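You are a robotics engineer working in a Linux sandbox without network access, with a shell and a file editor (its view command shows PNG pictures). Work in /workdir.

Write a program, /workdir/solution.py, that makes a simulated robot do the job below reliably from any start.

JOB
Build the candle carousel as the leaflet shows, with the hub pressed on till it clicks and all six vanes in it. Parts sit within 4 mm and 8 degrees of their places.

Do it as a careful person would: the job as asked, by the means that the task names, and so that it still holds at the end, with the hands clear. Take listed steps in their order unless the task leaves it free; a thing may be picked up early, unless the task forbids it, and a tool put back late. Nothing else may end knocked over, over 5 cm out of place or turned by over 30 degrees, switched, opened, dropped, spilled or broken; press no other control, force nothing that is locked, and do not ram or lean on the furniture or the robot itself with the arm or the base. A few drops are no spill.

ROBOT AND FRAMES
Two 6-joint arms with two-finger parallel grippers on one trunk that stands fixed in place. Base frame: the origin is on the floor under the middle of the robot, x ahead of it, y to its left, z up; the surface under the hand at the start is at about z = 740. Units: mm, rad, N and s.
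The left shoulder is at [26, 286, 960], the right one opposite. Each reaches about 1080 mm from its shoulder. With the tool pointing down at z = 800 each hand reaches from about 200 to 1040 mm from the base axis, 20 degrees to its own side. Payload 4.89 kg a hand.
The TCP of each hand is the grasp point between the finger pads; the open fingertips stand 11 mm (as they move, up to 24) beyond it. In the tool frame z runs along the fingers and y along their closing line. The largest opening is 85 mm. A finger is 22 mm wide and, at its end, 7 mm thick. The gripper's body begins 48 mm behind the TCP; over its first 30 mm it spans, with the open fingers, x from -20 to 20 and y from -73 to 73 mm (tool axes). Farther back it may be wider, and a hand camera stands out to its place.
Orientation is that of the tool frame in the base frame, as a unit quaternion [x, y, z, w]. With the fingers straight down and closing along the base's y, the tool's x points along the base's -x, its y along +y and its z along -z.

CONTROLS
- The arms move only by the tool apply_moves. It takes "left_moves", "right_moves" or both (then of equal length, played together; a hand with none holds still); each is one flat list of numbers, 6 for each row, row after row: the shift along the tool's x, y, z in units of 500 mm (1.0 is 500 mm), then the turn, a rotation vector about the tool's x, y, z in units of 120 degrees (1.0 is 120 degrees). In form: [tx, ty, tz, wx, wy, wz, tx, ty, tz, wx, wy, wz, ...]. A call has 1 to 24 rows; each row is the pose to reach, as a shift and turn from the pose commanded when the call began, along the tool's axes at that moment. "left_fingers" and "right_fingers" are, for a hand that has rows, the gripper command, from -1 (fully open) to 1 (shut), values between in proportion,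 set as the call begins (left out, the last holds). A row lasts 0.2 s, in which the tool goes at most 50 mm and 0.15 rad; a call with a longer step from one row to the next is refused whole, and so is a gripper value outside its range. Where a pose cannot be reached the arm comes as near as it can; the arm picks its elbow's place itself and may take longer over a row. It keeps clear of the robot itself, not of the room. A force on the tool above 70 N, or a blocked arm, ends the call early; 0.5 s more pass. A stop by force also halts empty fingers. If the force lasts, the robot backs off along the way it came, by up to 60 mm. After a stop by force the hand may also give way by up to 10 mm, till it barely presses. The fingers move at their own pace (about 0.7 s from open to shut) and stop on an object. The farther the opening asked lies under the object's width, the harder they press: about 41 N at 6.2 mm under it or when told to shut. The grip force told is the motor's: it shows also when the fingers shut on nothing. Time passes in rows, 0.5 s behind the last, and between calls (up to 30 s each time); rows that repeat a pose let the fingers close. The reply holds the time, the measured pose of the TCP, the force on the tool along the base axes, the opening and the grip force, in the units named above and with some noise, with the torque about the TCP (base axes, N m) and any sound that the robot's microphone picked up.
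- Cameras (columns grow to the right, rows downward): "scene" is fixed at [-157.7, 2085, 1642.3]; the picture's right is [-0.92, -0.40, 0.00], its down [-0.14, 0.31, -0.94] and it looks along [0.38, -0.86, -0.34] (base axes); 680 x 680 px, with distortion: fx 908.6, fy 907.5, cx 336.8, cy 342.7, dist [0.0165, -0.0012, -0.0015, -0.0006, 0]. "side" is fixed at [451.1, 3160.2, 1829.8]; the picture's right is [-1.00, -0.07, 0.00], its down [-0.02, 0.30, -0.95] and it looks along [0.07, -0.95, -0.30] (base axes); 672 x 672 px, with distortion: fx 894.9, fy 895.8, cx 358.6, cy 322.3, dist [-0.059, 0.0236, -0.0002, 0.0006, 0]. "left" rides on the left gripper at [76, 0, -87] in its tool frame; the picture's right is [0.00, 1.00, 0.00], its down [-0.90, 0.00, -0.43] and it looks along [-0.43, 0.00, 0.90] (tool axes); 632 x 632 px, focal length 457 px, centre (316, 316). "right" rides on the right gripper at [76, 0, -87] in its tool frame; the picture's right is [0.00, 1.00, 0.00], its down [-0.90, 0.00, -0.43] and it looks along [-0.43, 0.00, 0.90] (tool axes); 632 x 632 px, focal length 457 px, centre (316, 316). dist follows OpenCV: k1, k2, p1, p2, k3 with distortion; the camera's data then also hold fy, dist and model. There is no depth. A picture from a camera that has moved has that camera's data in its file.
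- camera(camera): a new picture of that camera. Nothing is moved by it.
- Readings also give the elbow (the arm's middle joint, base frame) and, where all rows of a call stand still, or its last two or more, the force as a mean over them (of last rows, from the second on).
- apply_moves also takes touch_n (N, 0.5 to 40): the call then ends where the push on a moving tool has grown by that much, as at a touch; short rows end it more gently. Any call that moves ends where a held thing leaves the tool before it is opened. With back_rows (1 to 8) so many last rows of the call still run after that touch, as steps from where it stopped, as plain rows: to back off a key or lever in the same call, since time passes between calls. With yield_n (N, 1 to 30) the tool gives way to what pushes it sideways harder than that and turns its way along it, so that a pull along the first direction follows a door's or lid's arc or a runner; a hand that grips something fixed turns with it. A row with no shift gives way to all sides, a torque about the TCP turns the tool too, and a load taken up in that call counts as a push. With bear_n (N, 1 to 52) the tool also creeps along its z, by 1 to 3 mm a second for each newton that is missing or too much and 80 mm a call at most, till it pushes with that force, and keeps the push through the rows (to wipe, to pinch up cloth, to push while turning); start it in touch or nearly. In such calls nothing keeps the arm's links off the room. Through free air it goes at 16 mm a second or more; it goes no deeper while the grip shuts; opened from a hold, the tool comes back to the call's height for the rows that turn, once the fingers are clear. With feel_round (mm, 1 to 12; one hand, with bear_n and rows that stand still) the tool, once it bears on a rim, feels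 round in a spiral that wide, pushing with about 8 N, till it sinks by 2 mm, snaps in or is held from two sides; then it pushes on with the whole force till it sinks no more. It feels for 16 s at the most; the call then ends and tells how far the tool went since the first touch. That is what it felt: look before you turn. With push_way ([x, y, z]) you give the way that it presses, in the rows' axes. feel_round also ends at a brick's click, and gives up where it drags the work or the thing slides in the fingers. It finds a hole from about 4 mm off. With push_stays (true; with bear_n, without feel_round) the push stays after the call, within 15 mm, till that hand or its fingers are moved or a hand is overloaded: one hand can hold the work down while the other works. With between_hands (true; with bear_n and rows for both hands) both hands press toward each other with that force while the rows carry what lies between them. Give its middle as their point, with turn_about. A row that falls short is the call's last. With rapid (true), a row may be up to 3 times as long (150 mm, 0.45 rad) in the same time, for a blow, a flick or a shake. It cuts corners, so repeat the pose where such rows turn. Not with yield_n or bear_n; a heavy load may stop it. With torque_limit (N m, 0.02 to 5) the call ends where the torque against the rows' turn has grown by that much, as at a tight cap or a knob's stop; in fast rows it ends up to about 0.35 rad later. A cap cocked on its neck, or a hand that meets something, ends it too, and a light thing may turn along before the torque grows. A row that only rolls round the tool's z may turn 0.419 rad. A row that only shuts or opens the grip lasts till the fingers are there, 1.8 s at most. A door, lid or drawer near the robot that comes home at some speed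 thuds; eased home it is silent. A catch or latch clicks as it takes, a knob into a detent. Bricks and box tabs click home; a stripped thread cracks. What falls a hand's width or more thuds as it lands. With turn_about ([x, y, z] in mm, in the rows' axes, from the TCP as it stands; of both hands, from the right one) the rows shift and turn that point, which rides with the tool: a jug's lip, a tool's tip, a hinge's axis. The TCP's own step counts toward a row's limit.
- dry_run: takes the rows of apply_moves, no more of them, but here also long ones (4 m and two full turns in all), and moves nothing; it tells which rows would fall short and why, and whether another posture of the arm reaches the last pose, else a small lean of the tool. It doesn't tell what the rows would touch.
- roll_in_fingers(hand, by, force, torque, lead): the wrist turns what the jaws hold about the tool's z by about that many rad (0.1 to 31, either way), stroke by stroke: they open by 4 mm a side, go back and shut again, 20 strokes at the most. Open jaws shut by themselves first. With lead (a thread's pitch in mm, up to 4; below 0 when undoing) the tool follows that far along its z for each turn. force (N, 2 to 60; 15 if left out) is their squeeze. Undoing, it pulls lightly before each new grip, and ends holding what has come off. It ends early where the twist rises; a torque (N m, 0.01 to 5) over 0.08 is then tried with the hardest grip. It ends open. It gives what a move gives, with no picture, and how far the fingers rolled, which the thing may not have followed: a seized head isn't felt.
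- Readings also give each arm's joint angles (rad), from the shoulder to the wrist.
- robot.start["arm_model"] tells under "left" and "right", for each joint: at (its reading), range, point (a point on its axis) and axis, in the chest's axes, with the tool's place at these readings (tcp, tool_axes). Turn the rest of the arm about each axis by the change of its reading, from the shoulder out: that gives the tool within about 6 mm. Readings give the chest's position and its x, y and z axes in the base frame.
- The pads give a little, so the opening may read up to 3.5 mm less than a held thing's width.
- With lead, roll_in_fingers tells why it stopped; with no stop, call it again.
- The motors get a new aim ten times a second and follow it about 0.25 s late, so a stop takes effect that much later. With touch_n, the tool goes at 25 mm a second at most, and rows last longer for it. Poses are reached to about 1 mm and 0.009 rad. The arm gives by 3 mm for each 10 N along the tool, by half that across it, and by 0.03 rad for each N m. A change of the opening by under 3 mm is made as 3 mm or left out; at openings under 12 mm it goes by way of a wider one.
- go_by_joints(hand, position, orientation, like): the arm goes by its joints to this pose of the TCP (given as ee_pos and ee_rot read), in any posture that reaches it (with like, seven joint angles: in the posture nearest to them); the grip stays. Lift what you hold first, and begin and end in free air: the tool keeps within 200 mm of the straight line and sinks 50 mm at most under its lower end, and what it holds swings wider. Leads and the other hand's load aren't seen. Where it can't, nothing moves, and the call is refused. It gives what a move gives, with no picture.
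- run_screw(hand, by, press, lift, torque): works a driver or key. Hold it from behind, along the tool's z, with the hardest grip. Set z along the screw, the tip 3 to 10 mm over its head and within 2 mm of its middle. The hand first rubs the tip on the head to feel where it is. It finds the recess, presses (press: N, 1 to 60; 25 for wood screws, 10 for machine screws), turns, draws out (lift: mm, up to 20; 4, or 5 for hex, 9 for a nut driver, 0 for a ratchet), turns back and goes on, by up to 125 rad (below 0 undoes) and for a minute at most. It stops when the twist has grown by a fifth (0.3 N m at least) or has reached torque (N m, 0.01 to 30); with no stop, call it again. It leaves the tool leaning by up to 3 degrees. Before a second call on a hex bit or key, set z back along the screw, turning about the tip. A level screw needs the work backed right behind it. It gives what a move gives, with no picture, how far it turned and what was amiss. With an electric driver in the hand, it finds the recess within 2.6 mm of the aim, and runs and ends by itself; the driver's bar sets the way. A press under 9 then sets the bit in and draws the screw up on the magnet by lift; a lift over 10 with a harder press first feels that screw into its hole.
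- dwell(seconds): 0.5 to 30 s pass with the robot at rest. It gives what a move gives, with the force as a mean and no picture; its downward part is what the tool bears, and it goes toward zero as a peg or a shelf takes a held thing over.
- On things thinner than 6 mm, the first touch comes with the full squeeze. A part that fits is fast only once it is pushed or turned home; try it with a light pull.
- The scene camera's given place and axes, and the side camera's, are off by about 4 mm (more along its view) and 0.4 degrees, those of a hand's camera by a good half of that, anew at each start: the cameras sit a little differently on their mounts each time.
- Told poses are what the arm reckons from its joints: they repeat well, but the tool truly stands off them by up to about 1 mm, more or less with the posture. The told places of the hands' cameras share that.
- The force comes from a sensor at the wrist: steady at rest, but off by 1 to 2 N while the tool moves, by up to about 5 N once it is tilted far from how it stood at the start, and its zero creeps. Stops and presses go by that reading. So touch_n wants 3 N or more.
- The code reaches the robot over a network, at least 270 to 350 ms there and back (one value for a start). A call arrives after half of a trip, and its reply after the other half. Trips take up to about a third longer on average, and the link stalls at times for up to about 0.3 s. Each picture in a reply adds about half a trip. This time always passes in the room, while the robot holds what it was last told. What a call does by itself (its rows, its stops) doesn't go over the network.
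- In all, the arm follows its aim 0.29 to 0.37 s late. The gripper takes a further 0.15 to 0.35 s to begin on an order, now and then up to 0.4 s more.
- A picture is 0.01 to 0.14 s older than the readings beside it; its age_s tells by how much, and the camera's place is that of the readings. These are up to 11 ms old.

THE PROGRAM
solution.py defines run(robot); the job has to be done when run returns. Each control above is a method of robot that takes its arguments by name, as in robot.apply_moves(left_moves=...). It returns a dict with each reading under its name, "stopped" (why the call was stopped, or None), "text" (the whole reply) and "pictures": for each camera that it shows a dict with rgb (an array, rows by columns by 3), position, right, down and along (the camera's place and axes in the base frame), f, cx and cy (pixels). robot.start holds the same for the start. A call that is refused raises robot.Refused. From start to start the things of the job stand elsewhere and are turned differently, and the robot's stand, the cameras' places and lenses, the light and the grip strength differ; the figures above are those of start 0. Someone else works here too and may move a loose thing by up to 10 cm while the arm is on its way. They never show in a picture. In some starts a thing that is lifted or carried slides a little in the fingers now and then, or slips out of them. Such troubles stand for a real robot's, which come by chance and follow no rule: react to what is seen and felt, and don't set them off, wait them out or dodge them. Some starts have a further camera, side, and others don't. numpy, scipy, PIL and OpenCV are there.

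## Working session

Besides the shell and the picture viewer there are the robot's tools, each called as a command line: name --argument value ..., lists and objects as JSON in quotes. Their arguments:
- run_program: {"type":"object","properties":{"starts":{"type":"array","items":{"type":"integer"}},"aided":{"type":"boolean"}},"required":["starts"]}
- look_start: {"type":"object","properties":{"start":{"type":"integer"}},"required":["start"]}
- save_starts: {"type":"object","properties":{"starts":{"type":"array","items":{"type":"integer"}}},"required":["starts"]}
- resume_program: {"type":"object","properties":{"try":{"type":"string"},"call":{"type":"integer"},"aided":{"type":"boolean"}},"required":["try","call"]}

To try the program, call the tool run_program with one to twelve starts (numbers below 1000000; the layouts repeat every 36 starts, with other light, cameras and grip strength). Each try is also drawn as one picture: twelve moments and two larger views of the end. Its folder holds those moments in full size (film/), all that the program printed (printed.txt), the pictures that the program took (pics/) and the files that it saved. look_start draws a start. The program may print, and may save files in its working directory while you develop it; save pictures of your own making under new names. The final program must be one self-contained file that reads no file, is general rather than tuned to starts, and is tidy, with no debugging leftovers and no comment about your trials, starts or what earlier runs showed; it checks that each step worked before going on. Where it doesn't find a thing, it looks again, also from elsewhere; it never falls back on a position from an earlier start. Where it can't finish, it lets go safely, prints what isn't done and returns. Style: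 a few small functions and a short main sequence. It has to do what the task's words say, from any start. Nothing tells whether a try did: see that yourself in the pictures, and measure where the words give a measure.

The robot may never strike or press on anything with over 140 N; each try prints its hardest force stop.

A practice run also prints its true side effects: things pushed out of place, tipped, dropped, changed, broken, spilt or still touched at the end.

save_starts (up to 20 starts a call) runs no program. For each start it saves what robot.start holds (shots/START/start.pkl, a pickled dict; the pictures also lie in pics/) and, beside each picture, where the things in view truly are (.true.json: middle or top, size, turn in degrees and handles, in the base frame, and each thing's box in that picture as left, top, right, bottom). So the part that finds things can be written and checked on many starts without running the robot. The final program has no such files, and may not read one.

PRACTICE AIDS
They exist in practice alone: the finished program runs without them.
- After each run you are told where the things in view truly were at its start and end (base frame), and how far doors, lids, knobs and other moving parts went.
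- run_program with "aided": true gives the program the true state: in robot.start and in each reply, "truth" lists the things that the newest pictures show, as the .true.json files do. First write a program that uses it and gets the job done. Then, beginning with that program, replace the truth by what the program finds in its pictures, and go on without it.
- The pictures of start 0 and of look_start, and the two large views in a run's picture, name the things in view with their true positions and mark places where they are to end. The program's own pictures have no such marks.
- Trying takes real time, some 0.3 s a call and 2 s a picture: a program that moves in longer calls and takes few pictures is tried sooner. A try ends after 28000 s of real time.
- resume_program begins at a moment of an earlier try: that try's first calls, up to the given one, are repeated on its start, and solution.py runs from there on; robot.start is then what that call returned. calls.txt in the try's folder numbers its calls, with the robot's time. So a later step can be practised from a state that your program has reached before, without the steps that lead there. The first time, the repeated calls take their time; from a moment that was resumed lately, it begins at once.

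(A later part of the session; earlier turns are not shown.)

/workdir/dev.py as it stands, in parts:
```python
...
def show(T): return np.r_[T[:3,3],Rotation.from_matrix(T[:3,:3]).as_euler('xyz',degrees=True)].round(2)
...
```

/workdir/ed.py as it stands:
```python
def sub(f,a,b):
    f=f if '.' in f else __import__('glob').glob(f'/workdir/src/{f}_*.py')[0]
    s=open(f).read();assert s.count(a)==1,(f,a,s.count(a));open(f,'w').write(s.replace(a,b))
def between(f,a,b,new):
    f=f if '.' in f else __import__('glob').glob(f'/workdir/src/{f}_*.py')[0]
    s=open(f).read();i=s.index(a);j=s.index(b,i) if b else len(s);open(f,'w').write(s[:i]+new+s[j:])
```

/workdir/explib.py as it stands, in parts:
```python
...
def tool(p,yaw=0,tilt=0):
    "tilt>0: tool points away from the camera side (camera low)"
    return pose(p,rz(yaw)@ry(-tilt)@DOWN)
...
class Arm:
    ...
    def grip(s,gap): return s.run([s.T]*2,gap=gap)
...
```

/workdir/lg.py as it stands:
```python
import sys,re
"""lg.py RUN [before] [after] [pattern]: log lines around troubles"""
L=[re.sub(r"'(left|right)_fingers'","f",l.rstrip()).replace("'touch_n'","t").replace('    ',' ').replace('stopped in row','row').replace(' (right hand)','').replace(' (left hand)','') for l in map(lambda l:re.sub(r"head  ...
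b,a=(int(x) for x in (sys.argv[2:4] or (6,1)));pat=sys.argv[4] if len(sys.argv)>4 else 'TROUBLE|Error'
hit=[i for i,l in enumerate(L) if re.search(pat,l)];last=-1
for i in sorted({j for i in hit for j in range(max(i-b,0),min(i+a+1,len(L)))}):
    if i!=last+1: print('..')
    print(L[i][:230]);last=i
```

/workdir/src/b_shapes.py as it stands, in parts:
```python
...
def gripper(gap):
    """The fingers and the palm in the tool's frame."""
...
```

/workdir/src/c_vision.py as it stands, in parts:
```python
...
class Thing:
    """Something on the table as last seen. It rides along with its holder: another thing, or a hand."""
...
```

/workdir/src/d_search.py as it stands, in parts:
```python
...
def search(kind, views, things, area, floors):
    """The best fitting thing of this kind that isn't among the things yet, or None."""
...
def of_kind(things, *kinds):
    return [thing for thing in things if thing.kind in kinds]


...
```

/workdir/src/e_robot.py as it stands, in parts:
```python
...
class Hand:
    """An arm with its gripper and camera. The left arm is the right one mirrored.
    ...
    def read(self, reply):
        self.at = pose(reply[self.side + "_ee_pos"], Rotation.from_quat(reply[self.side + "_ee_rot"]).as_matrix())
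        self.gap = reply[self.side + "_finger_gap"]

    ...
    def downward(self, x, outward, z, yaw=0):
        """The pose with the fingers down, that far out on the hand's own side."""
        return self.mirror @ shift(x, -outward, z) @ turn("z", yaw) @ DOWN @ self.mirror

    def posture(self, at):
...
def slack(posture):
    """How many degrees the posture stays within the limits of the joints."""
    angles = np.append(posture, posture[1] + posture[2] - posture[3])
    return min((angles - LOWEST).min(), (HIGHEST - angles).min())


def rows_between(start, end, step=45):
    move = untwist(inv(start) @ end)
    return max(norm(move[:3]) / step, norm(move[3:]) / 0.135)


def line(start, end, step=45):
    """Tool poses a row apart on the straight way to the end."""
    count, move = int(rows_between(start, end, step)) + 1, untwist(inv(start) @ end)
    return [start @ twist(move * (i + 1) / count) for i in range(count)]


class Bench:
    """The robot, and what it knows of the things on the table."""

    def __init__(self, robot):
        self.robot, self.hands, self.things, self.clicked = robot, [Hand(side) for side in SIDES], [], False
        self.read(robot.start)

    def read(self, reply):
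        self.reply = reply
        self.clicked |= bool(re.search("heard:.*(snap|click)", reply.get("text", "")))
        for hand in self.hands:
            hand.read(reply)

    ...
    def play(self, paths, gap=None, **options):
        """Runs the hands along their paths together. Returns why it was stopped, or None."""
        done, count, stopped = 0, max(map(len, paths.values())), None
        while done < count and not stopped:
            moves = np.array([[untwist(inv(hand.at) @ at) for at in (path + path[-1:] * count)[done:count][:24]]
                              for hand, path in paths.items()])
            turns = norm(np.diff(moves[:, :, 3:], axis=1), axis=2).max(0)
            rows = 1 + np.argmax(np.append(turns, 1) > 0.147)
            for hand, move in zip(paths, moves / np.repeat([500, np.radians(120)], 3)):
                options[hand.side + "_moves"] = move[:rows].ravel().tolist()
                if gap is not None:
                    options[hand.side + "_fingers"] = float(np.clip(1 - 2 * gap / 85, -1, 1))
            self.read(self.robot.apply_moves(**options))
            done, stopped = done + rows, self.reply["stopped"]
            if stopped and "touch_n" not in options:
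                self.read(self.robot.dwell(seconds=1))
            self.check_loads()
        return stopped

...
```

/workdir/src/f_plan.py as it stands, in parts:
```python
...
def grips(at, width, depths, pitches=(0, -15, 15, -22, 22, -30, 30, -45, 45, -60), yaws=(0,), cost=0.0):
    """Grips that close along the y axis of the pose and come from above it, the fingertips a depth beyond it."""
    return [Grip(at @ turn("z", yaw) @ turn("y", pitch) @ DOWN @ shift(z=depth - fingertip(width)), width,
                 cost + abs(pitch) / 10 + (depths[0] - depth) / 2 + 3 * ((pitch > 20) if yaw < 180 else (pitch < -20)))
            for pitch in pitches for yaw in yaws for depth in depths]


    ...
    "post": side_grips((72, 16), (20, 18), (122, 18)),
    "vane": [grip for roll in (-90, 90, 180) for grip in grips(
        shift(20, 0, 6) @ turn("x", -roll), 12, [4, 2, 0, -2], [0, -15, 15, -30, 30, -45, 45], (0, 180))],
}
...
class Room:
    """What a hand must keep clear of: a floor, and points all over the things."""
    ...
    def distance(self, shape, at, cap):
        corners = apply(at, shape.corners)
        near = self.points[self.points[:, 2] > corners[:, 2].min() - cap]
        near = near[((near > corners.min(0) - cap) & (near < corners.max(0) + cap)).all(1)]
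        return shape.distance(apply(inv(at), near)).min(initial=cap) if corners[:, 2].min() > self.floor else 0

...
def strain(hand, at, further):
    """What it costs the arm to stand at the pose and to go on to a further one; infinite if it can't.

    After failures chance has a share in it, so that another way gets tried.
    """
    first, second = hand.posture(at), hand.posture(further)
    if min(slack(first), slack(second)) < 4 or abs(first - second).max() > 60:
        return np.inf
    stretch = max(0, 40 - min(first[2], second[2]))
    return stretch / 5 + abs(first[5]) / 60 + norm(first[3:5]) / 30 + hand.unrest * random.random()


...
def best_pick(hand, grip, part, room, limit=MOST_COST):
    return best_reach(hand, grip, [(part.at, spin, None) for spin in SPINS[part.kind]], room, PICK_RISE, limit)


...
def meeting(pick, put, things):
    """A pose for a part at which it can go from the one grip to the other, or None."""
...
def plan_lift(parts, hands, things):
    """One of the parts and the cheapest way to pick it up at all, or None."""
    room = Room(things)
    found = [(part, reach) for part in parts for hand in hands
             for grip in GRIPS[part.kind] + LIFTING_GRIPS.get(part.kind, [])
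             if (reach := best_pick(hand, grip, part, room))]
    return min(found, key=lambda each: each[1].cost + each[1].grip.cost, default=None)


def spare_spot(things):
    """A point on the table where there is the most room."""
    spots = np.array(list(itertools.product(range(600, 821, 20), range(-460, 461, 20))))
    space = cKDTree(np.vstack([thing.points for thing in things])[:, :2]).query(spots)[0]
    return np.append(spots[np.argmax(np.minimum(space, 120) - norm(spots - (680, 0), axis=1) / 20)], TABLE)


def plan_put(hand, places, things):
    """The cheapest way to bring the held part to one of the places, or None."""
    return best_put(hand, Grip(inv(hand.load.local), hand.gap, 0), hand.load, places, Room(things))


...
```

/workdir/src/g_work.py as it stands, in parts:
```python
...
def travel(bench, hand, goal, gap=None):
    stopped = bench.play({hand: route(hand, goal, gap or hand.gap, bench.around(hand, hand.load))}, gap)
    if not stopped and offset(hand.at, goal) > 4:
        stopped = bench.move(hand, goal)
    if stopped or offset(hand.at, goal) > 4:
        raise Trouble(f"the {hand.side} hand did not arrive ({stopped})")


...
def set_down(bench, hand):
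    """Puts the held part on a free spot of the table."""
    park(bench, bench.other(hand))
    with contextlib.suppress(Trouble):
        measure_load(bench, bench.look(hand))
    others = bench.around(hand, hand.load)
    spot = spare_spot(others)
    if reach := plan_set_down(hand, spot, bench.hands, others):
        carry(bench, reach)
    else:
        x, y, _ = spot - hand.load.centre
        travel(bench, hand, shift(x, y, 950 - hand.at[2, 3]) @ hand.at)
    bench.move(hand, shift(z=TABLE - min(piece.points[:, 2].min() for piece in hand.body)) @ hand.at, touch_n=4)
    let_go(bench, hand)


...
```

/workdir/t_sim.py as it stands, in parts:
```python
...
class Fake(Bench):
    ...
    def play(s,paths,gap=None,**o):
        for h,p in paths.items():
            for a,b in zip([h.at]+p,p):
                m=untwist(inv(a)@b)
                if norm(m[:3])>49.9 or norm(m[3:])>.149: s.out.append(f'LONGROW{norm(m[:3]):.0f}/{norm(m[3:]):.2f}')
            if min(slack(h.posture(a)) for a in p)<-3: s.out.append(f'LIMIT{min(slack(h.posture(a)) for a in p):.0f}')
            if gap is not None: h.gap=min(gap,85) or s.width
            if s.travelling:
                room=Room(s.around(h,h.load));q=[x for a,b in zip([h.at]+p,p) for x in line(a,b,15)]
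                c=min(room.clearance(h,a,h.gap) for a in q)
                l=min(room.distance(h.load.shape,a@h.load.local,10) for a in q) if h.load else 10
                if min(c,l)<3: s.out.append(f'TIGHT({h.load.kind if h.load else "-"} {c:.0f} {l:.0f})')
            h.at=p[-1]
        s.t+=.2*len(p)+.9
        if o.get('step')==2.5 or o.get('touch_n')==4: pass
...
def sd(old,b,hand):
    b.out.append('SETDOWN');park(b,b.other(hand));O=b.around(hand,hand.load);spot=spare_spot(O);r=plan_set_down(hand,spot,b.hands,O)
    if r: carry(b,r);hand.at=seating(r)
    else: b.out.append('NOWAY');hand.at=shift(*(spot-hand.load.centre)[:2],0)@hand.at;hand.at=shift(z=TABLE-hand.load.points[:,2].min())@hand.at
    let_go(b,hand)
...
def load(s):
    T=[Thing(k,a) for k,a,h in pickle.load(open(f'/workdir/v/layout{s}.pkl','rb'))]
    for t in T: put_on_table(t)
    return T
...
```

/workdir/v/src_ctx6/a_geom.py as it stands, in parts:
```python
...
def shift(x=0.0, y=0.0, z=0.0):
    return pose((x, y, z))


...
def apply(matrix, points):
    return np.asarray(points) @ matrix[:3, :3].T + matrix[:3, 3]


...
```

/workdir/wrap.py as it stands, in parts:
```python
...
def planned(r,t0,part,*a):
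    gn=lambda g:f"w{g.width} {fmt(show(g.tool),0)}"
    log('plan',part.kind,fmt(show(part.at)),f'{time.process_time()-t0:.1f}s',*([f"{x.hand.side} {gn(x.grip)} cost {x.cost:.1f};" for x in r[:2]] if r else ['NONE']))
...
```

View /workdir/v/m.png

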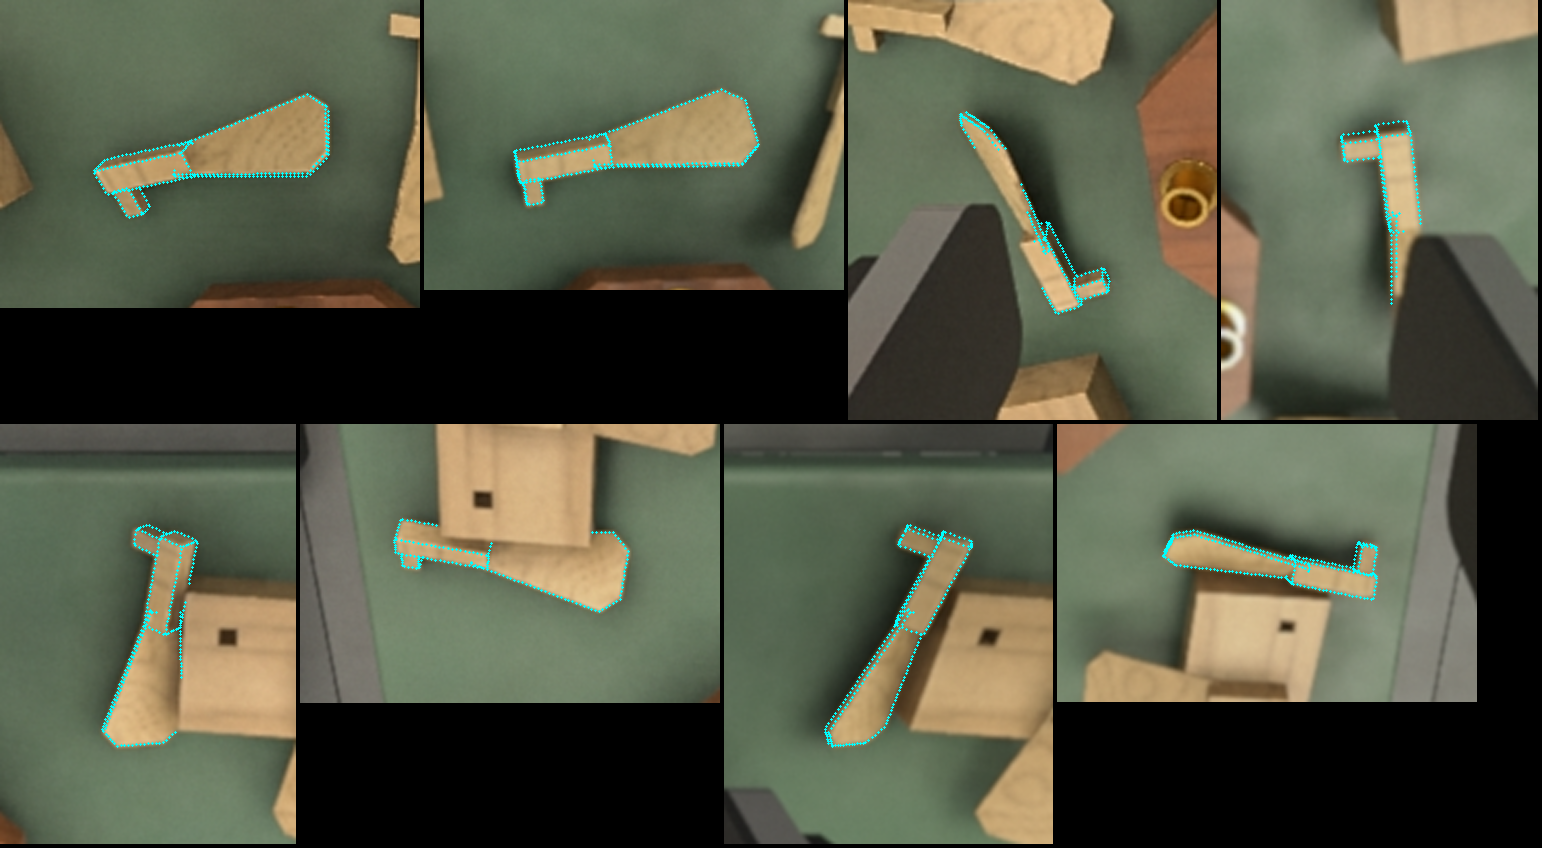

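```bash
cd /workdir && cat > t_tmp2.py <<'E'
from t_sim import *
for s,xy in ((11,(558.8,-56)),(30,(584,110.5))):
    T=[]
    for k,a,d in pickle.load(open(f'v/end{s}.pkl','rb')): T.append(Thing(k,a));T[-1].done=d
    part=min(of_kind(T,'vane'),key=lambda t:norm(t.at[:2,3]-xy))
    H=[Hand(n) for n in SIDES]
    room=Room(T);others=Room([t for t in T if t is not part])
    hub,=of_kind(T,'hub')
    places=[Place(hub,at,14) for at in SEATS['vane'][1]]
    for giver,taker in (H,H[::-1]):
        picks=list(filter(None,(best_pick(giver,g,part,room) for g in PASSING_GRIPS)))
        print(s,giver.side,len(picks))
        for pick in picks[:30:3] if len(picks)>6 else picks:
            out=[]
            gv=Room([Thing("hand", pick.grip.tool @ shift(z=z), shape) for shape in (gripper(pick.grip.width + SPARE_GAP), gripper(pick.grip.width), HOUSING) for z in (0, -20)], -np.inf)
            for g in GRIPS['vane'][::3]:
                d=min(gv.distance(shape,g.tool@shift(z=z),5) for shape in (gripper(g.width + SPARE_GAP), gripper(g.width), HOUSING) for z in (0, -20))
                out.append(f"{d:.0f}{'y' if meeting(pick,Reach(0,taker,g,None,None),T) is not None else ''}")
            print('  ',show(pick.grip.tool).round(),*out)
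E
python3 t_tmp2.py; grep -n "H8\|w8" runs/018_start47/log.txt | cut -c1-220
```

```text
11 left 3
   [   0.  -24.   -8. -180.  -66.   90.] -0 -1 -0 -2 -0 -2 -2 -0 -0 -1 -0 -2 -2 -2
   [  -0.  -24.   -4. -180.   51.  -90.] -14 -14 -4 -10 -4 -8 -4 -14 -4 -14 -4 -10 -4 -8
   [   0.  -24.   -4. -180.  -51.   90.] -19 -18 -4 -4 -4 -7 -4 -19 -4 -18 -4 -4 -4 -7
11 right 2
   [   0.  -24.   -8. -180.  -66.   90.] -0 -1 -0 -2 -0 -2 -2 -0 -0 -1 -0 -2 -2 -2
   [   0.  -24.   -4. -180.  -51.   90.] -19 -18 -4 -4 -4 -7 -4 -19 -4 -18 -4 -4 -4 -7
30 left 12
   [  -0.  -24.   -8. -180.   66.  -90.] 0 -0 0 -1 -0 -3 -2 0 0 -0 -0 -1 -2 -3
   [  -0.  -24.   -4. -180.   51.  -90.] -14 -14 -4 -10 -4 -8 -4 -14 -4 -14 -4 -10 -4 -8
   [  -0.  -22.   -3. -180.   36.  -90.] -18 -19 -10 -14 -13 -17 -15 -18 -10 -19 -13 -14 -15 -17
   [  0. -22.  -3. 180. -36.  90.] -25 -27 -11 -15 -13 -18 -14 -25 -16 -27 -13 -13 -14 -18
30 right 12
   [  -0.  -24.   -8. -180.   66.  -90.] 0 -0 0 -1 -0 -3 -2 0 0 -0 -0 -1 -2 -3
   [  -0.  -24.   -4. -180.   51.  -90.] -14 -14 -4 -10 -4 -8 -4 -14 -4 -14 -4 -10 -4 -8
   [  -0.  -22.   -3. -180.   36.  -90.] -18 -19 -10 -14 -13 -17 -15 -18 -10 -19 -13 -14 -15 -17
   [  0. -22.  -3. 180. -36.  90.] -25 -27 -11 -15 -13 -18 -14 -25 -16 -27 -13 -13 -14 -18
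553:[300 575s] plan vane (560.5 569.6 747.0 -78.7 -4.6 -93.6) 0.8s left w8 (-0 -24 -12 180 81 -90) cost 6.1; right w12 (18 0 31 180 0 180) cost 1.6;
612:[332 648s] plan vane (657.5 481.5 746.8 -79.9 -5.5 -35.3) 1.1s left w8 (-0 -24 -12 180 81 -90) cost 6.1; right w12 (18 0 31 180 0 180) cost 3.2;
815:[441 888s] plan vane (616.8 197.3 746.5 -80.9 -4.9 59.2) 2.2s left w8 (0 -24 -12 -180 -81 90) cost 6.5; right w12 (18 0 28 180 0 180) cost 7.3;
```

```bash
cd /workdir && python3 lg.py 019_start55 12 3 'TROUBLE the vane (does|slip|stick)' | cut -c1-220; grep -h -A9 "w8 " runs/01[89]_*/log.txt | grep "fit#" | awk 'NR%2==0' | cut -c1-120 | head -30; cat fits.py
```

```text
..
[268 515s] mv l 1  (420.1 560.1 1099.9) F(0.6 0.2 0.3) gap 60.0
[268 515s]   err (0.10 0.10 -0.10) (0.23 0.23 0.00)
[269 521s] mv r 24 {f: 0.48} (570.6 50.1 828.0) F(-0.7 0.8 0.7) gap 22.1
[270 522s] mv r 2 {f: 0.48} (571.2 48.5 827.9) F(-0.7 1.2 1.1) gap 22.1
[270 522s]   err (-0.33 -0.83 0.06) (0.19 0.13 -0.28)
[271 522s]   fit#152 vane 0.77  d (0.8 -0.6 -0.5 -1.2 0.1 -0.0) at (579.7 62.8 746.0 -81.1 -5.1 -21.1)
[272 526s] mv r 3 {t: 5} (573.2 49.7 767.2) F(-0.2 1.1 1.1) gap 22.1
[272 526s]   err (0.81 0.56 -0.20) (-0.08 -0.29 0.18)
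[273 528s] mv r 1 {f: 1.0} (573.3 49.7 767.4) F(-0.2 0.7 1.3) gap 7.9
[273 528s]   err (0.10 -0.00 0.20) (-0.09 -0.06 -0.00)
[274 530s] mv r 3  (572.6 50.0 826.9) F(-0.2 0.5 -0.2) gap 7.9
[274 530s]   err (-0.70 0.30 -0.50) (0.09 0.06 0.00)
[275 530s] TROUBLE the vane does not show in the fingers
[275 530s]   fit#153 vane 0.05 LOW d (0.0 0.0 0.0 -0.0 0.0 -0.0) at (579.7 62.7 805.9 -81.1 -5.4 -21.1)
[276 530s] TROUBLE the vane does not show in the fingers
[276 530s]   fit#154 vane 0.04 LOW d (-0.0 -0.0 0.0 0.0 0.0 0.0) at (579.8 62.8 805.8 -81.1 -5.4 -21.1)
[276 530s] plan vane (573.7 1.1 746.5 -81.0 -5.0 -60.0) 0.0s NONE
[276 530s] plan vane (573.7 1.1 746.5 -81.0 -5.0 -60.0) 2.6s right w27 (-7 -23 -1 -90 0 0) cost 4.5; left w12 (23 0 28 180 -15 180) cost 3.4;
[277 535s] mv r 11  (572.8 49.9 832.9) F(-0.4 0.0 0.5) gap 0.0 STOP row 1: the held thing left the tool; the commanded pose is now the measured one
[278 537s] dwell   {'seconds': 1}
[278 537s] TROUBLE the vane slipped out of the fingers
[279 539s] mv lr 7  (419.9 560.3 1099.9) F(0.5 0.0 0.2) gap 60.0
[280 543s] mv lr 13 {f: -1.0, f: -1.0} (502.7 127.6 1085.0) F(0.5 0.9 0.0) gap 85.2
[283 547s] mv lr 9 {f: -1.0, f: -1.0} (503.1 427.5 1085.1) F(0.5 0.2 0.2) gap 85.2
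..
[397 781s]   fit#201 vane 0.57  d (0.3 0.0 -0.1 -0.3 -0.1 0.4) at (631.8 232.1 762.1 -6.1 -0.7 -5.1)
[398 785s] mv l 3 {t: 5} (650.0 229.9 793.6) F(0.7 0.6 0.5) gap 25.9
[398 785s]   err (0.76 0.12 0.05) (0.10 -0.23 0.30)
[399 787s] mv l 1 {f: 1.0} (650.0 229.9 793.6) F(0.8 0.7 1.0) gap 12.0
[399 787s]   err (-0.00 0.00 0.00) (-0.00 -0.00 -0.00)
[400 789s] mv l 3  (650.4 230.2 853.4) F(0.5 0.3 -2.4) gap 12.0
[400 789s]   err (0.40 0.30 -0.20) (0.01 0.34 0.00)
[402 792s] mv l 2 {t: 6} (651.2 229.9 807.9) F(0.3 1.3 0.1) gap 12.0 STOP row 2: touch
[403 794s] mv l 1 {f: 0.39} (651.2 230.0 808.3) F(0.2 1.1 0.5) gap 25.9
[403 794s]   err (0.00 0.10 0.40) (-0.09 0.58 0.00)
[404 795s] mv l 2  (650.4 230.7 868.7) F(0.4 0.9 -0.1) gap 25.9
[404 795s]   err (-0.80 0.70 0.40) (-0.13 -0.34 -0.00)
[404 795s] TROUBLE the vane sticks in its slot
[405 797s] mv lr 6  (650.0 230.1 1084.6) F(-0.1 0.8 0.1) gap 25.9
[406 801s] mv lr 12 {f: -1.0, f: -1.0} (528.9 167.9 1084.5) F(0.3 0.8 0.9) gap 85.2
[409 804s] mv lr 9 {f: -1.0, f: -1.0} (527.2 467.5 1085.2) F(0.6 0.9 0.9) gap 85.2
[405 781s]   fit#162 vane 0.74  d (0.5 -0.6 -0.6 -0.3 0.4 -0.0) at (489.0 177.5 745.7 -81.3 -5.1 -103.9)
[348 656s]   fit#181 vane 0.71  d (0.1 -0.1 -0.5 0.5 -2.0 -0.0) at (458.3 -37.1 745.4 -82.3 -5.3 90.9)
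[291 543s]   fit#147 vane 0.53  d (-0.1 -0.0 -0.0 -0.3 -0.1 0.2) at (463.8 -10.0 806.2 -81.0 -5.0 -102.5)
[353 676s]   fit#179 vane 0.78  d (0.0 0.4 0.1 0.1 -0.2 -0.1) at (562.1 375.6 745.4 -80.8 -5.1 -1.6)
[287 564s]   fit#144 vane 0.75  d (0.2 -0.2 -0.5 -0.3 -0.4 0.0) at (435.5 412.2 745.9 -81.2 -5.0 -110.4)
[336 663s]   fit#183 vane 0.75  d (0.6 0.9 -1.1 -0.4 0.7 -0.1) at (658.1 482.4 746.0 -80.6 -5.1 -35.3)
[381 743s]   fit#193 vane 0.79  d (-0.2 0.2 -0.2 0.1 0.9 0.4) at (478.5 -51.8 746.5 -80.7 -5.1 -104.0)
[365 739s]   fit#183 vane 0.73  d (0.1 -0.4 -0.7 -1.0 -1.1 0.1) at (686.0 466.1 745.3 -82.1 -5.5 31.9)
[336 656s]   fit#155 vane 0.62  d (-0.3 0.2 -0.1 -0.0 -2.0 -0.2) at (612.0 528.0 805.7 -84.2 -5.7 131.7)
[399 790s]   fit#187 vane 0.72  d (-0.0 -0.5 -0.0 1.8 -0.9 0.2) at (553.7 84.3 745.8 -82.2 -5.6 140.9)
[401 793s]   fit#163 vane 0.72  d (0.6 -0.2 -0.4 -0.1 0.1 -0.1) at (413.9 68.5 745.6 -80.9 -5.0 -3.0)
[466 925s]   fit#196 vane 0.78  d (0.0 -0.2 -0.2 -0.8 -0.6 0.2) at (405.9 466.1 745.3 -82.1 -5.3 31.3)
[324 699s]   fit#171 vane 0.76  d (-0.5 0.3 -0.9 0.1 -2.6 0.1) at (562.2 123.5 745.4 -82.1 -5.2 76.4)
[280 525s]   fit#159 vane 0.74  d (-0.4 0.2 -0.8 2.0 -0.0 0.3) at (916.3 518.1 745.4 -82.5 -5.5 163.2)
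[366 729s]   fit#202 vane 0.70  d (1.0 0.5 -0.8 -0.9 0.9 0.3) at (661.5 583.9 746.2 -80.6 -4.9 -42.0)
[333 669s]   fit#186 vane 0.75  d (-0.7 0.3 -1.1 1.9 -0.8 0.1) at (612.1 -28.7 744.9 -82.0 -5.4 133.7)
[285 533s]   fit#160 vane 0.66  d (0.4 -0.5 0.3 1.0 -1.8 0.0) at (568.5 456.2 805.4 -84.0 -5.0 72.2)
[466 876s]   fit#253 vane 0.79  d (-1.0 -0.4 -0.5 -0.1 0.3 -0.1) at (789.0 241.7 745.7 -81.2 -5.0 179.5)
[271 522s]   fit#152 vane 0.77  d (0.8 -0.6 -0.5 -1.2 0.1 -0.0) at (579.7 62.8 746.0 -81.1 -5.1 -21.1)
[330 648s]   fit#168 vane 0.75  d (0.6 0.8 -0.7 -0.3 -0.2 0.1) at (618.6 485.7 745.6 -80.5 -4.9 13.8)
[261 525s]   fit#145 vane 0.70  d (-0.9 -0.8 -0.2 0.2 -1.1 0.2) at (713.7 248.9 745.7 -82.3 -5.7 66.1)
[330 624s]   fit#175 vane 0.73  d (-0.1 -0.7 -0.9 0.9 -0.8 0.2) at (732.6 528.9 745.5 -82.6 -5.7 117.7)
[292 582s]   fit#158 vane 0.71  d (-0.5 0.4 -1.2 1.4 -1.8 0.1) at (645.6 -27.7 745.1 -82.6 -5.2 119.7)
[316 626s]   fit#172 vane 0.75  d (0.6 0.1 -0.6 -0.9 0.2 -0.2) at (529.5 101.7 745.4 -81.3 -5.4 -59.6)
import sys,cv2,numpy as np
from dev import sheet
r=sys.argv[1];z=float(sys.argv[2])
ims=[]
for a in sys.argv[3:]:
    n,*box=a.split(':');im=cv2.imread(f'runs/{r}/fit{int(n):03d}.jpg')[:,:,::-1]
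    if box: x0,y0,x1,y1=map(int,box[0].split(','));im=im[y0:y1,x0:x1]
    im=cv2.resize(im,None,fx=z,fy=z,interpolation=cv2.INTER_AREA if z<1 else cv2.INTER_CUBIC).copy();cv2.putText(im,n,(5,20),0,.7,(255,255,0),2);ims.append(im)
sheet(ims,width=1800)
```

```bash
cd /workdir && python3 fits.py 019_start55 0.9 152 153 && grep -E "^2(7[0-9]) " runs/019_start55/calls.txt | head -12; python3 - <<'E'
import re,glob
# match of the in-hand fit right after each peg grip
out=[]
for f in sorted(glob.glob('/workdir/runs/01[789]_*/log.txt')):
    L=open(f).read().split('\n')
    for i,l in enumerate(L):
        if re.search(r"fingers': 1.0\}.*gap [78]\.\d",l):
            m=[re.search(r'vane (\S+) .*d (\(.*?\))',x) for x in L[i:i+14] if 'fit#' in x]
            out.append((f.split('/')[-2],[(x.group(1),x.group(2)) for x in m[:2] if x]))
for o in out: print(o)
E
```

```text
270 522.5 s apply_moves
271 522.8 s camera
272 526.4 s apply_moves
273 527.9 s apply_moves
274 529.5 s apply_moves
275 529.8 s camera
276 530.7 s camera
277 535.1 s apply_moves
278 536.9 s dwell
279 539.3 s apply_moves
('018_start12', [('0.72', '(-0.6 -0.3 -0.3 -0.1 -1.4 0.2)'), ('0.70', '(0.0 0.1 0.0 -0.3 0.8 -0.3)')])
('018_start41', [('0.58', '(-0.5 0.1 -0.4 0.3 -0.1 0.0)'), ('0.63', '(-0.0 -0.0 -0.0 -0.3 0.5 0.3)')])
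('018_start42', [('0.62', '(-0.4 -0.0 -0.4 -0.1 0.3 -0.0)'), ('0.68', '(0.0 0.0 0.0 -0.1 -0.1 0.1)')])
('018_start42', [('0.62', '(-0.5 -0.1 -0.3 0.5 -2.7 0.1)'), ('0.66', '(0.1 -0.1 0.1 0.7 1.7 0.2)')])
('018_start43', [('0.53', '(-0.1 -0.0 -0.0 -0.3 -0.1 0.2)'), ('0.74', '(-0.2 0.0 -0.2 -0.2 1.4 0.2)')])
('018_start43', [('0.43', '(-0.0 0.5 0.9 -0.2 2.0 0.0)'), ('0.66', '(-0.2 -0.0 -0.1 -0.2 0.3 0.2)')])
('018_start43', [('0.59', '(-0.4 -0.0 -0.3 -0.2 0.2 0.0)'), ('0.69', '(-0.2 -0.0 -0.2 -0.2 1.7 0.2)')])
('018_start44', [('0.51', '(-0.2 0.1 -0.2 0.2 0.7 0.0)'), ('0.69', '(0.3 -0.0 -0.5 -0.4 1.3 0.3)')])
('018_start45', [('0.61', '(-0.3 0.0 -0.3 0.0 0.1 0.2)'), ('0.59', '(0.1 -0.0 0.1 -0.0 -0.4 0.0)')])
('018_start47', [('0.46', '(0.1 0.1 0.1 0.2 0.5 -0.1)'), ('0.57', '(0.2 -0.0 -0.8 -0.1 1.9 0.2)')])
('018_start47', [('0.60', '(-0.5 0.0 -0.4 0.2 0.7 -0.1)'), ('0.61', '(-0.2 -0.0 -0.2 -0.1 1.3 0.1)')])
('018_start47', [('0.70', '(-0.8 -0.3 -0.4 -0.3 -3.7 -0.1)'), ('0.70', '(-0.1 0.0 -0.0 -0.3 -0.3 -0.2)')])
('018_start47', [('0.62', '(-0.5 -0.5 -0.3 0.9 -2.7 0.2)'), ('0.58', '(-0.6 0.1 1.3 -0.1 5.3 -0.2)')])
('018_start49', [('0.63', '(0.5 0.0 -0.8 0.0 1.1 0.1)'), ('0.67', '(0.1 -0.0 0.1 -0.2 -0.2 0.1)')])
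('018_start50', [('0.72', '(-0.3 0.1 -0.3 0.1 0.2 0.1)'), ('0.65', '(-0.2 0.0 -0.2 -0.1 1.4 0.2)')])
('018_start50', [('0.62', '(-0.2 -0.0 -0.1 0.9 -2.5 0.0)'), ('0.57', '(-0.0 0.1 -0.0 0.2 0.8 0.1)')])
('018_start51', [('0.62', '(-0.3 0.2 -0.1 -0.0 -2.0 -0.2)'), ('0.65', '(-0.0 0.0 -0.0 0.8 3.9 0.0)')])
('018_start51', [('0.62', '(0.2 -0.1 0.1 -0.1 0.4 -0.1)'), ('0.57', '(0.1 0.0 0.1 -0.1 0.1 -0.0)')])
('018_start51', [('0.65', '(-0.7 0.2 -0.3 0.1 -2.0 -0.3)'), ('0.67', '(-0.1 0.1 -0.0 1.0 3.1 0.2)')])
('018_start52', [('0.63', '(-0.3 -0.1 -0.2 0.5 -2.1 -0.1)'), ('0.59', '(-0.1 0.2 -0.1 0.8 3.8 0.0)')])
('018_start53', [('0.56', '(0.0 0.1 0.0 0.4 1.1 0.0)'), ('0.65', '(-0.2 -0.1 -0.1 -0.5 1.3 0.3)')])
('018_start53', [('0.68', '(0.1 0.4 0.1 -0.1 -1.8 -0.2)'), ('0.65', '(0.0 0.0 0.0 0.1 0.8 0.0)')])
('018_start53', [('0.67', '(-0.1 0.4 -0.1 0.3 -1.6 0.1)'), ('0.65', '(0.0 0.0 0.0 -0.0 0.6 -0.1)')])
('019_start37', [('0.63', '(0.3 -0.0 -1.6 -0.1 2.1 0.1)'), ('0.61', '(-0.0 -0.0 -0.0 -0.2 0.4 0.1)')])
('019_start37', [('0.67', '(-0.4 -0.4 -0.2 0.3 -2.5 0.0)'), ('0.60', '(-0.0 0.0 -0.0 0.7 2.7 0.1)')])
('019_start37', [('0.62', '(-0.6 0.2 -0.3 0.9 -2.1 0.1)'), ('0.54', '(0.1 -0.1 0.0 0.6 1.1 0.3)')])
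('019_start38', [('0.66', '(0.0 0.4 0.0 -0.1 -2.2 -0.4)'), ('0.69', '(-0.0 0.1 -0.0 0.9 4.1 0.1)')])
('019_start39', [('0.55', '(-0.2 0.0 -0.2 -0.2 -0.2 0.2)'), ('0.62', '(0.1 -0.0 -1.4 -0.5 3.4 0.3)')])
('019_start39', [('0.63', '(-0.4 -0.0 -0.4 -0.0 0.6 -0.1)'), ('0.68', '(0.2 -0.0 0.1 0.0 -0.1 -0.1)')])
('019_start40', [('0.61', '(0.3 -0.0 0.3 0.1 -0.3 -0.2)'), ('0.67', '(-0.0 -0.0 -0.5 -0.3 2.3 0.1)')])
('019_start40', [('0.65', '(-0.4 0.1 -0.2 -0.1 -2.8 -0.0)'), ('0.70', '(0.1 -0.0 0.0 0.8 3.0 0.2)')])
('019_start48', [('0.66', '(0.4 -0.5 0.3 1.0 -1.8 0.0)'), ('0.71', '(0.1 0.0 0.0 -0.2 0.7 -0.1)')])
('019_start48', [('0.57', '(0.2 0.0 0.2 -0.2 0.5 0.1)'), ('0.58', '(-0.1 0.0 -0.0 0.1 0.6 -0.1)')])
('019_start48', [('0.65', '(-0.2 0.1 -0.1 0.4 0.6 -0.1)'), ('0.61', '(-0.1 -0.0 -0.1 -0.3 0.3 0.3)')])
('019_start54', [('0.59', '(-0.1 -0.1 -0.0 0.7 -2.3 0.1)'), ('0.65', '(0.0 -0.0 0.0 1.1 4.2 0.4)')])
('019_start55', [('0.05', '(0.0 0.0 0.0 -0.0 0.0 -0.0)'), ('0.04', '(-0.0 -0.0 0.0 0.0 0.0 0.0)')])
('019_start55', [('0.56', '(-0.4 -0.0 -0.3 -0.0 0.5 -0.1)'), ('0.71', '(-0.4 -0.0 -0.3 -0.3 2.3 0.2)')])
('019_start55', [('0.59', '(-0.6 -0.0 -0.5 -0.1 0.3 -0.0)'), ('0.59', '(-0.4 -0.0 -0.4 -0.3 2.1 0.3)')])
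('019_start55', [('0.55', '(-0.4 -0.0 -0.3 -0.1 0.0 0.1)'), ('0.64', '(-0.2 -0.0 -0.1 -0.2 2.1 0.1)')])
('019_start57', [('0.61', '(-0.4 -0.0 -0.2 0.2 -2.2 -0.4)'), ('0.68', '(-0.5 0.4 1.4 0.5 5.2 0.0)')])
('019_start57', [('0.62', '(-0.3 -0.1 -0.2 0.4 -2.3 -0.1)'), ('0.57', '(0.1 -0.1 0.1 -0.1 1.3 0.0)')])
('019_start58', [('0.63', '(0.6 -0.3 0.3 0.5 -1.8 -0.1)'), ('0.62', '(-0.0 0.1 -0.0 0.9 4.1 0.1)')])
('019_start58', [('0.67', '(-0.6 0.2 -0.3 0.7 -2.5 -0.5)'), ('0.65', '(-0.1 0.2 -0.0 0.7 3.4 0.3)')])
('019_start59', [('0.62', '(-0.0 -0.0 -0.0 0.4 -2.8 0.2)'), ('0.60', '(-0.8 0.2 2.2 0.2 4.9 -0.1)')])
('019_start72', [('0.56', '(0.0 0.0 0.0 -0.0 0.2 -0.0)'), ('0.75', '(0.1 -0.0 -1.4 -0.3 3.3 0.4)')])
('019_start72', [('0.43', '(-0.5 -0.0 -0.4 -0.3 -0.3 0.2)'), ('0.45', '(0.2 0.0 0.1 0.1 -0.1 -0.1)')])
```

View /workdir/v/m.png

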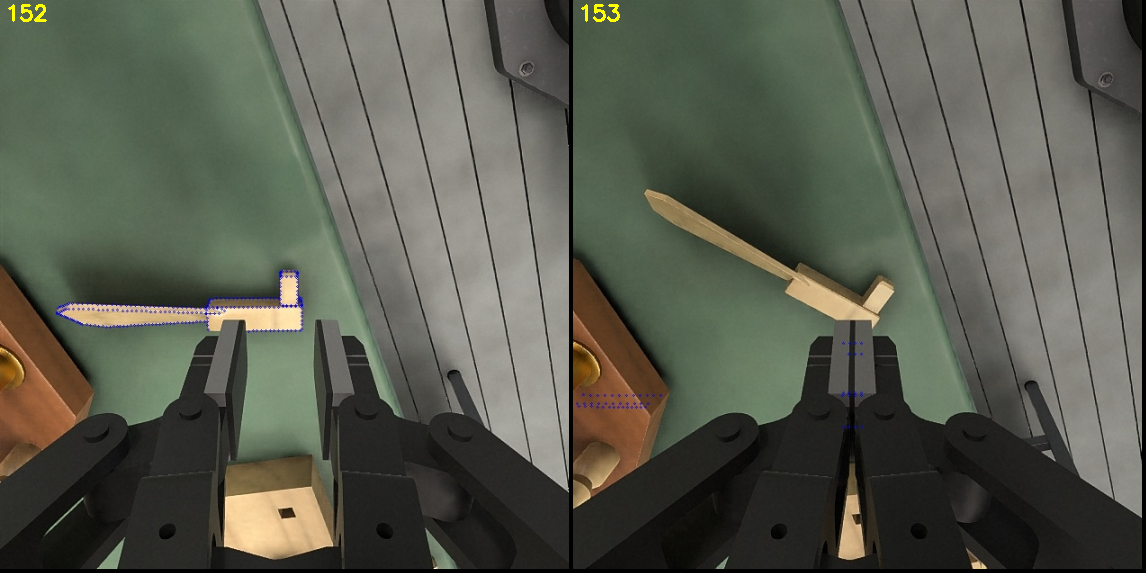

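```bash
cd /workdir && rm -rf v/src_ctx7 && cp -r src v/src_ctx7 && python3 - <<'E'
from ed import *
sub('f','''    After failures chance has a share in it, so that another way gets tried.
    """
    first, second = hand.posture(at), hand.posture(further)
    if min(slack(first), slack(second)) < 4 or abs(first - second).max() > 60:
        return np.inf
    stretch = max(0, 40 - min(first[2], second[2]))
    return stretch / 5 +''','''    An empty hand keeps a reserve, since a part never sits in the fingers quite as planned.
    After failures chance has a share in the cost, so that another way gets tried.
    """
    first, second = hand.posture(at), hand.posture(further)
    elbow = min(first[2], second[2])
    spare = min(slack(first), slack(second)) + 4 if hand.load else min(slack(first) - 4, slack(second) - 4, elbow - 24)
    if spare < 0 or abs(first - second).max() > 60:
        return np.inf
    return max(0, 40 - elbow) / 5 +''')
sub('f','''for grip in GRIPS[part.kind] + LIFTING_GRIPS.get(part.kind, [])''','''for grip in GRIPS[part.kind] + LIFTING_GRIPS.get(part.kind, [])''')
sub('f','''    "vane": [grip for roll in (-90, 90, 180) for grip in grips(
        shift(20, 0, 6)''','''    "vane": PASSING_GRIPS + [grip for roll in (-90, 90, 180) for grip in grips(
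        shift(20, 0, 6)''')
between('f','def spare_spot','def plan_put','''def spare_spot(hand, things):
    """A point on the table, well within the hand's reach, where there is the most room."""
    spots = np.array(list(itertools.product(range(600, 821, 20), range(-460, 461, 20))))
    spots = spots[norm(spots - apply(hand.mirror, PAN_AXIS)[:2], axis=1) < 800]
    space = cKDTree(np.vstack([thing.points for thing in things])[:, :2]).query(spots)[0]
    return np.append(spots[np.argmax(np.minimum(space, 120) - norm(spots - (680, 0), axis=1) / 20)], TABLE)


''')
sub('g','''    spot = spare_spot(others)
''','''    spot = spare_spot(hand, others)
''')
sub('g','''        x, y, _ = spot - hand.load.centre
        travel(bench, hand, shift(x, y, 950 - hand.at[2, 3]) @ hand.at)
''','''        tool = hand.downward(0, 0, 950)
        x, y, _ = spot - apply(tool @ hand.load.local, hand.load.shape.centre)
        travel(bench, hand, shift(x, y) @ tool)
''')
sub('e','''        done, count, stopped = 0, max(map(len, paths.values())), None
''','''        paths = {hand: bridged([hand.at] + path) for hand, path in paths.items()}
        done, count, stopped = 0, max(map(len, paths.values())), None
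''')
sub('e','''class Bench:''','''def bridged(path):
    """The poses after the first, with more of them put in wherever a step is too long for a row."""
    return [at for start, end in zip(path, path[1:]) for at in (line(start, end) if rows_between(start, end) > 1.08 else [end])]


class Bench:''')
sub('t_sim.py','''spot=spare_spot(O);''','''spot=spare_spot(hand,O);''')
sub('t_sim.py','''hand.at=shift(*(spot-hand.load.centre)[:2],0)@hand.at;''','''tool=hand.downward(0,0,950);G['travel'](b,hand,shift(*(spot-apply(tool@hand.load.local,hand.load.shape.centre))[:2],0)@tool);''')
sub('t_sim.py','''<-3: s.out''','''<-4.5: s.out''')
E
export OMP_NUM_THREADS=1 OPENBLAS_NUM_THREADS=1
(python3 t_sim.py $(seq 0 2 35) > v/sim_a.txt 2>&1 &) ; python3 t_sim.py $(seq 1 2 35) > v/sim_b.txt 2>&1; sleep 20; sort -n v/sim_a.txt v/sim_b.txt | cut -c1-200
```

```text
0 [752.   7.] 24s cpu 603s H8:6> vaR0:2 H27:2> vaR15:3 H27:2> vaR15:6 vaL0:5 vaL0:5 TURN30l:5 vaL0:6
1 [817. -21.] 20s cpu 599s H27:2> vaR15:3 H27:5> vaR15:3 H8:6> vaR-15:5 H27:2> vaR0:4 vaL15:6 vaL-15:8
2 [751.  23.] 20s cpu 553s H8:8> vaR0:2 H27:1> vaL15:3 H27:1> vaR15:4 vaL0:4 vaL0:5 vaL0:6
3 [689.  22.] 21s cpu 612s H8:6> vaR0:1 H8:6> vaR0:3 H27:2> vaR15:4 vaL0:4 vaL0:5 vaL0:6
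4 [770. 114.] 23s cpu 609s H8:6> vaL0:1 H8:6> vaL0:2 H27:2> vaR15:5 vaL0:4 vaL0:6 vaL0:6
5 [701.  40.] 23s cpu 552s H27:2> vaL15:2 H8:5> vaR0:3 vaR0:3 vaL0:4 vaL0:5 vaL0:7
6 [689. -88.] 33s cpu 606s H27:2> vaR15:2 H27:2> vaR15:3 vaL0:2 vaR0:4 vaR0:5 SETDOWN H27:1> vaR15:6
7 [ 654. -130.] 23s cpu 553s H8:5> vaR0:1 H27:2> vaL15:3 H27:1> vaR15:3 vaR0:4 vaR0:5 vaL0:6
8 [763.  98.] 21s cpu 544s H27:2> vaR15:4 H8:6> vaL0:1 vaL0:4 vaL0:4 vaL0:5 vaL0:6
9 [509.  71.] 19s cpu 624s H27:1> vaR15:2 H8:6> vaR0:3 H27:1> vaR15:4 vaL0:4 vaR0:5 vaL0:5
10 [854.  56.] 25s cpu 573s H8:6> vaR15:4 vaL0:5 vaL0:7 vaL-15:6 vaL-15:9 TURN30l:5 vaL15:5
11 [704.  21.] 51s cpu 642s H27:2> vaR15:3 H8:6> vaR0:2 H8:6> vaR0:5 vaL0:3 vaL0:5 SETDOWN H8:6> vaL0:7
12 [750.  -9.] 34s cpu 577s H8:6> vaR0:2 H27:2> vaL15:3 vaL0:3 vaL0:5 vaL0:5 SETDOWN H27:1> vaR15:6
13 [629. -50.] 20s cpu 595s H8:6> vaR0:1 H27:1> vaR15:3 H27:2> vaR15:3 vaL0:4 vaR0:5 vaL0:6
14 [689.  57.] 19s cpu 592s H27:1> vaR15:3 H27:1> vaR15:3 vaL0:2 vaL0:4 vaL0:5 vaL0:6
15 [701.  24.] 17s cpu 600s H8:6> vaR0:1 H8:9> vaL0:1 H27:1> vaR15:4 vaL0:4 vaL0:5 vaL0:6
16 [618. -18.] 19s cpu 570s H27:2> vaL15:2 H27:2> vaR15:2 vaL0:3 vaL0:4 vaL0:5 vaL15:6
17 [694.  14.] 21s cpu 601s H27:2> vaR15:3 H27:1> vaR15:3 H8:6> vaR0:4 vaL0:5 vaL0:5 vaL0:6
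18 [676. -25.] 18s cpu 598s H27:1> vaL15:3 H8:6> vaR0:2 H27:3> vaR15:4 vaL0:4 vaL0:5 vaL0:6
19 [800.  38.] 20s cpu 583s H8:6> vaL0:3 H27:1> vaR15:4 H8:6> vaR15:6 vaL0:6 vaL-15:6 vaL-15:7
20 [808. -22.] 25s cpu 616s H27:1> vaR15:4 H27:2> vaL15:4 H8:6> vaR0:7 vaR0:7 vaL-15:6 TURN30r:5 vaL0:8
21 [ 758. -126.] 17s cpu 563s H8:6> vaR0:1 H8:6> vaR0:3 H27:1> vaR15:4 vaR0:4 vaR0:5 vaR0:4
22 [744.  18.] 18s cpu 564s H8:6> vaR0:2 H27:1> vaR15:4 H8:6> vaL0:5 vaL0:5 vaL0:5 vaL0:6
23 [801. -61.] 17s cpu 542s H27:2> vaR15:3 H8:6> vaL15:3 vaR0:5 vaR0:6 vaR0:6 vaR-15:7
24 [694.  61.] 18s cpu 594s H8:6> vaL0:1 H27:2> vaR15:3 vaL0:4 vaL0:5 vaL0:5 vaL0:6
25 [633. -84.] 19s cpu 570s H27:1> vaR15:2 H8:6> vaR0:3 H8:6> vaL0:2 vaL0:4 vaR0:4 vaL0:6
26 [771.  12.] 25s cpu 566s H8:6> vaL0:3 H27:1> vaR15:2 vaL0:5 vaL0:6 vaL0:8 TURN30l:6 vaL0:6
27 [655. -16.] 25s cpu 593s H8:6> vaR0:1 H8:6> vaR0:2 H8:7> vaR0:3 H8:6> vaL0:5 vaL0:5 vaL0:6
28 [772.  38.] 24s cpu 611s H8:6> vaL0:2 H27:2> vaR15:4 H8:6> vaL0:6 vaL0:5 vaL0:6 vaL0:6
29 [758. -72.] 20s cpu 540s H27:2> vaR15:3 H8:6> vaR0:1 vaR0:3 vaR0:4 vaR0:5 vaR-15:9
31 [728. -47.] 20s cpu 561s H8:6> vaR0:1 H27:2> vaR15:3 H8:6> vaR0:3 vaR0:4 vaL0:5 vaL0:6
33 [ 707. -146.] 19s cpu 590s H27:2> vaR15:2 H8:6> vaR0:2 H8:6> vaR0:3 H8:7> vaR0:5 vaR0:5 vaL0:6
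35 [699.  85.] 24s cpu 627s H8:6> vaR0:2 H27:1> vaR15:3 H27:2> vaR15:6 vaL0:3 vaL0:5 vaL0:6
```

```bash
cd /workdir && sleep 45; tail -3 v/sim_a.txt | cut -c1-200; cat nud.py; for k in tree snowman vane post candle; do echo $k; python3 nud.py $k 019 | cut -c1-200 | tail -14; done
```

```text
28 [772.  38.] 24s cpu 611s H8:6> vaL0:2 H27:2> vaR15:4 H8:6> vaL0:6 vaL0:5 vaL0:6 vaL0:6
30 [780. -66.] 79s cpu 611s H27:2> vaR15:3 H8:6> vaR0:2 vaR0:3 vaL0:7 vaL-15:8 SETDOWN TURN30r:5 H8:6> vaL-15:9
32 [700.  -7.] 24s cpu 599s H8:6> vaL0:1 H27:1> vaR15:3 H27:2> vaR15:4 vaL0:4 vaL0:5 vaR-15:9
"""nud.py KIND RUNGLOB: which attempt went in"""
import sys,re,glob,collections,numpy as np
kind=sys.argv[1];C=collections.Counter()
for f in sorted(sum((glob.glob(f'/workdir/runs/{g}_*/log.txt') for g in sys.argv[2:]),[])):
    o=[]
    for b in open(f).read().split('== install')[1:]:
        p=re.findall(rf'plan {kind} .*; (\w)\w+ w\d+ \(\S+ \S+ \S+ \S+ (\S+) (\S+)\) cost \S+;$',b,re.M)
        if not p or 'TROUBLE' in b or '== turn' in b: continue
        M=[(int(m[1]),m[2]) for m in re.finditer(r"mv \w (\d+) \{'touch_n': 5\} \(\S+ \S+ (\S+)\)",b.split('bear_n')[0].split('found')[0])]
        n=sum(a>(4 if kind=='vane' else 3) for a,z in M)
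        o.append(f"{p[-1][0]}{p[-1][1]}{'b' if abs(int(p[-1][2]))<90 else ''}:{n}");C[n]+=1
    print(f.split('/')[-2],*o)
print(sorted(C.items()))
tree
019_start37 r22:1 r22:1
019_start38 r22:1 r22:3
019_start39 l22:1 r22:3
019_start40 r22:3 l22:3
019_start48 r22:3 r22:1
019_start54 r22:1 r22:1
019_start55 r-15:1 r22:1
019_start57 r22:1 r22:1
019_start58 l22:3 r22:3
019_start59 r22:1 r22:1
019_start72 l22:3 r22:1
019_start78 l22:1 r22:1
[(1, 16), (3, 8)]
snowman
019_start37 r0:1
019_start38 r0:1
019_start39 r0:1
019_start40 l0:1
019_start48 l22:1
019_start54 r0:1
019_start55 r22:2
019_start57 r0:1
019_start58 r0:1
019_start59 r0:1
019_start72 r0:1
019_start78 r0:1
[(1, 11), (2, 1)]
vane
019_start37 r-15:1 r-15:1 l-15:1 r15:2 l0:1 l15:1
019_start38 r0:1 l-15:1 r-15:1 l0:1 l0:1 l0:1
019_start39 r0:1 r-15:3 r0:1 l0:2 l0:1 r15:5
019_start40 l0:1 l0:2 r15b:1 l0:1 l0:2 l0:1
019_start48 r0:6 r0:1 l0:1 l0:1 l0:1 r0:2
019_start54 r0:2 l-15:1 r-15:1 l0:1 l0:1 l0:1
019_start55 r-15:1 r-15:2 l0:1 l0:1
019_start57 r0:1 r0:1 r-15:1 r0:1 r0:2 r15b:1
019_start58 r0:2 r-15:1 l0:2 l0:1 l0:2 l0:1
019_start59 r-15:1 l-15:1 r0:1 r0:1
019_start72 r0:1 l0:2 r-15:1 l0:1 l0:2 l0:1
019_start78 r-15:1 r-15:1 l0:2 r0:1 r0:1 r-15:1
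[(1, 51), (2, 14), (3, 1), (5, 1), (6, 1)]
post
019_start37 r15:1 r0:1 r0:1 r0:1
019_start38 r15:1 r0:1 r0:1 r15:1
019_start39 r0:1 r0:1 r0:1 r0:1
019_start40 r30:1 r15:1 r15:1 r0:1
019_start48 r15:1 r0:1 r0:1 r0:1
019_start54 r0:1 r0:1 r0:1 r0:1
019_start55 r22:1 r15:1 r0:1 r0:1
019_start57 r0:1 r0:1 r0:1 r0:1
019_start58 r15:1 r0:1 r0:1 r0:1
019_start59 r15:1 r0:1 r0:1 r0:1
019_start72 r15:1 r0:1 r0:1 r15:1
019_start78 r0:1 r0:1 r0:1 r0:1
[(1, 48)]
candle
019_start37 r22:1 r15:1 r15:1 r0:1
019_start38 r0:1 r15:1 r15:1 r0:1
019_start39 r0:1 r15:1 r15:1 l0:1
019_start40 r30:1 r22:1 r15:1 l0:1
019_start48 r0:1 r15:1 r15:1 r0:1
019_start54 r0:1 r15:1 r15:1 r0:1
019_start55 r15:1 r15:1 r15:1 r0:1
019_start57 r0:1 r15:1 r15:1 r0:1
019_start58 r0:1 r15:1 r15:1 r0:1
019_start59 r0:1 r15:1 r15:1 r0:1
019_start72 r0:1 r15:1 r15:1 r0:1
019_start78 r0:1 r15:1 r15:2 r0:1
[(1, 47), (2, 1)]
```

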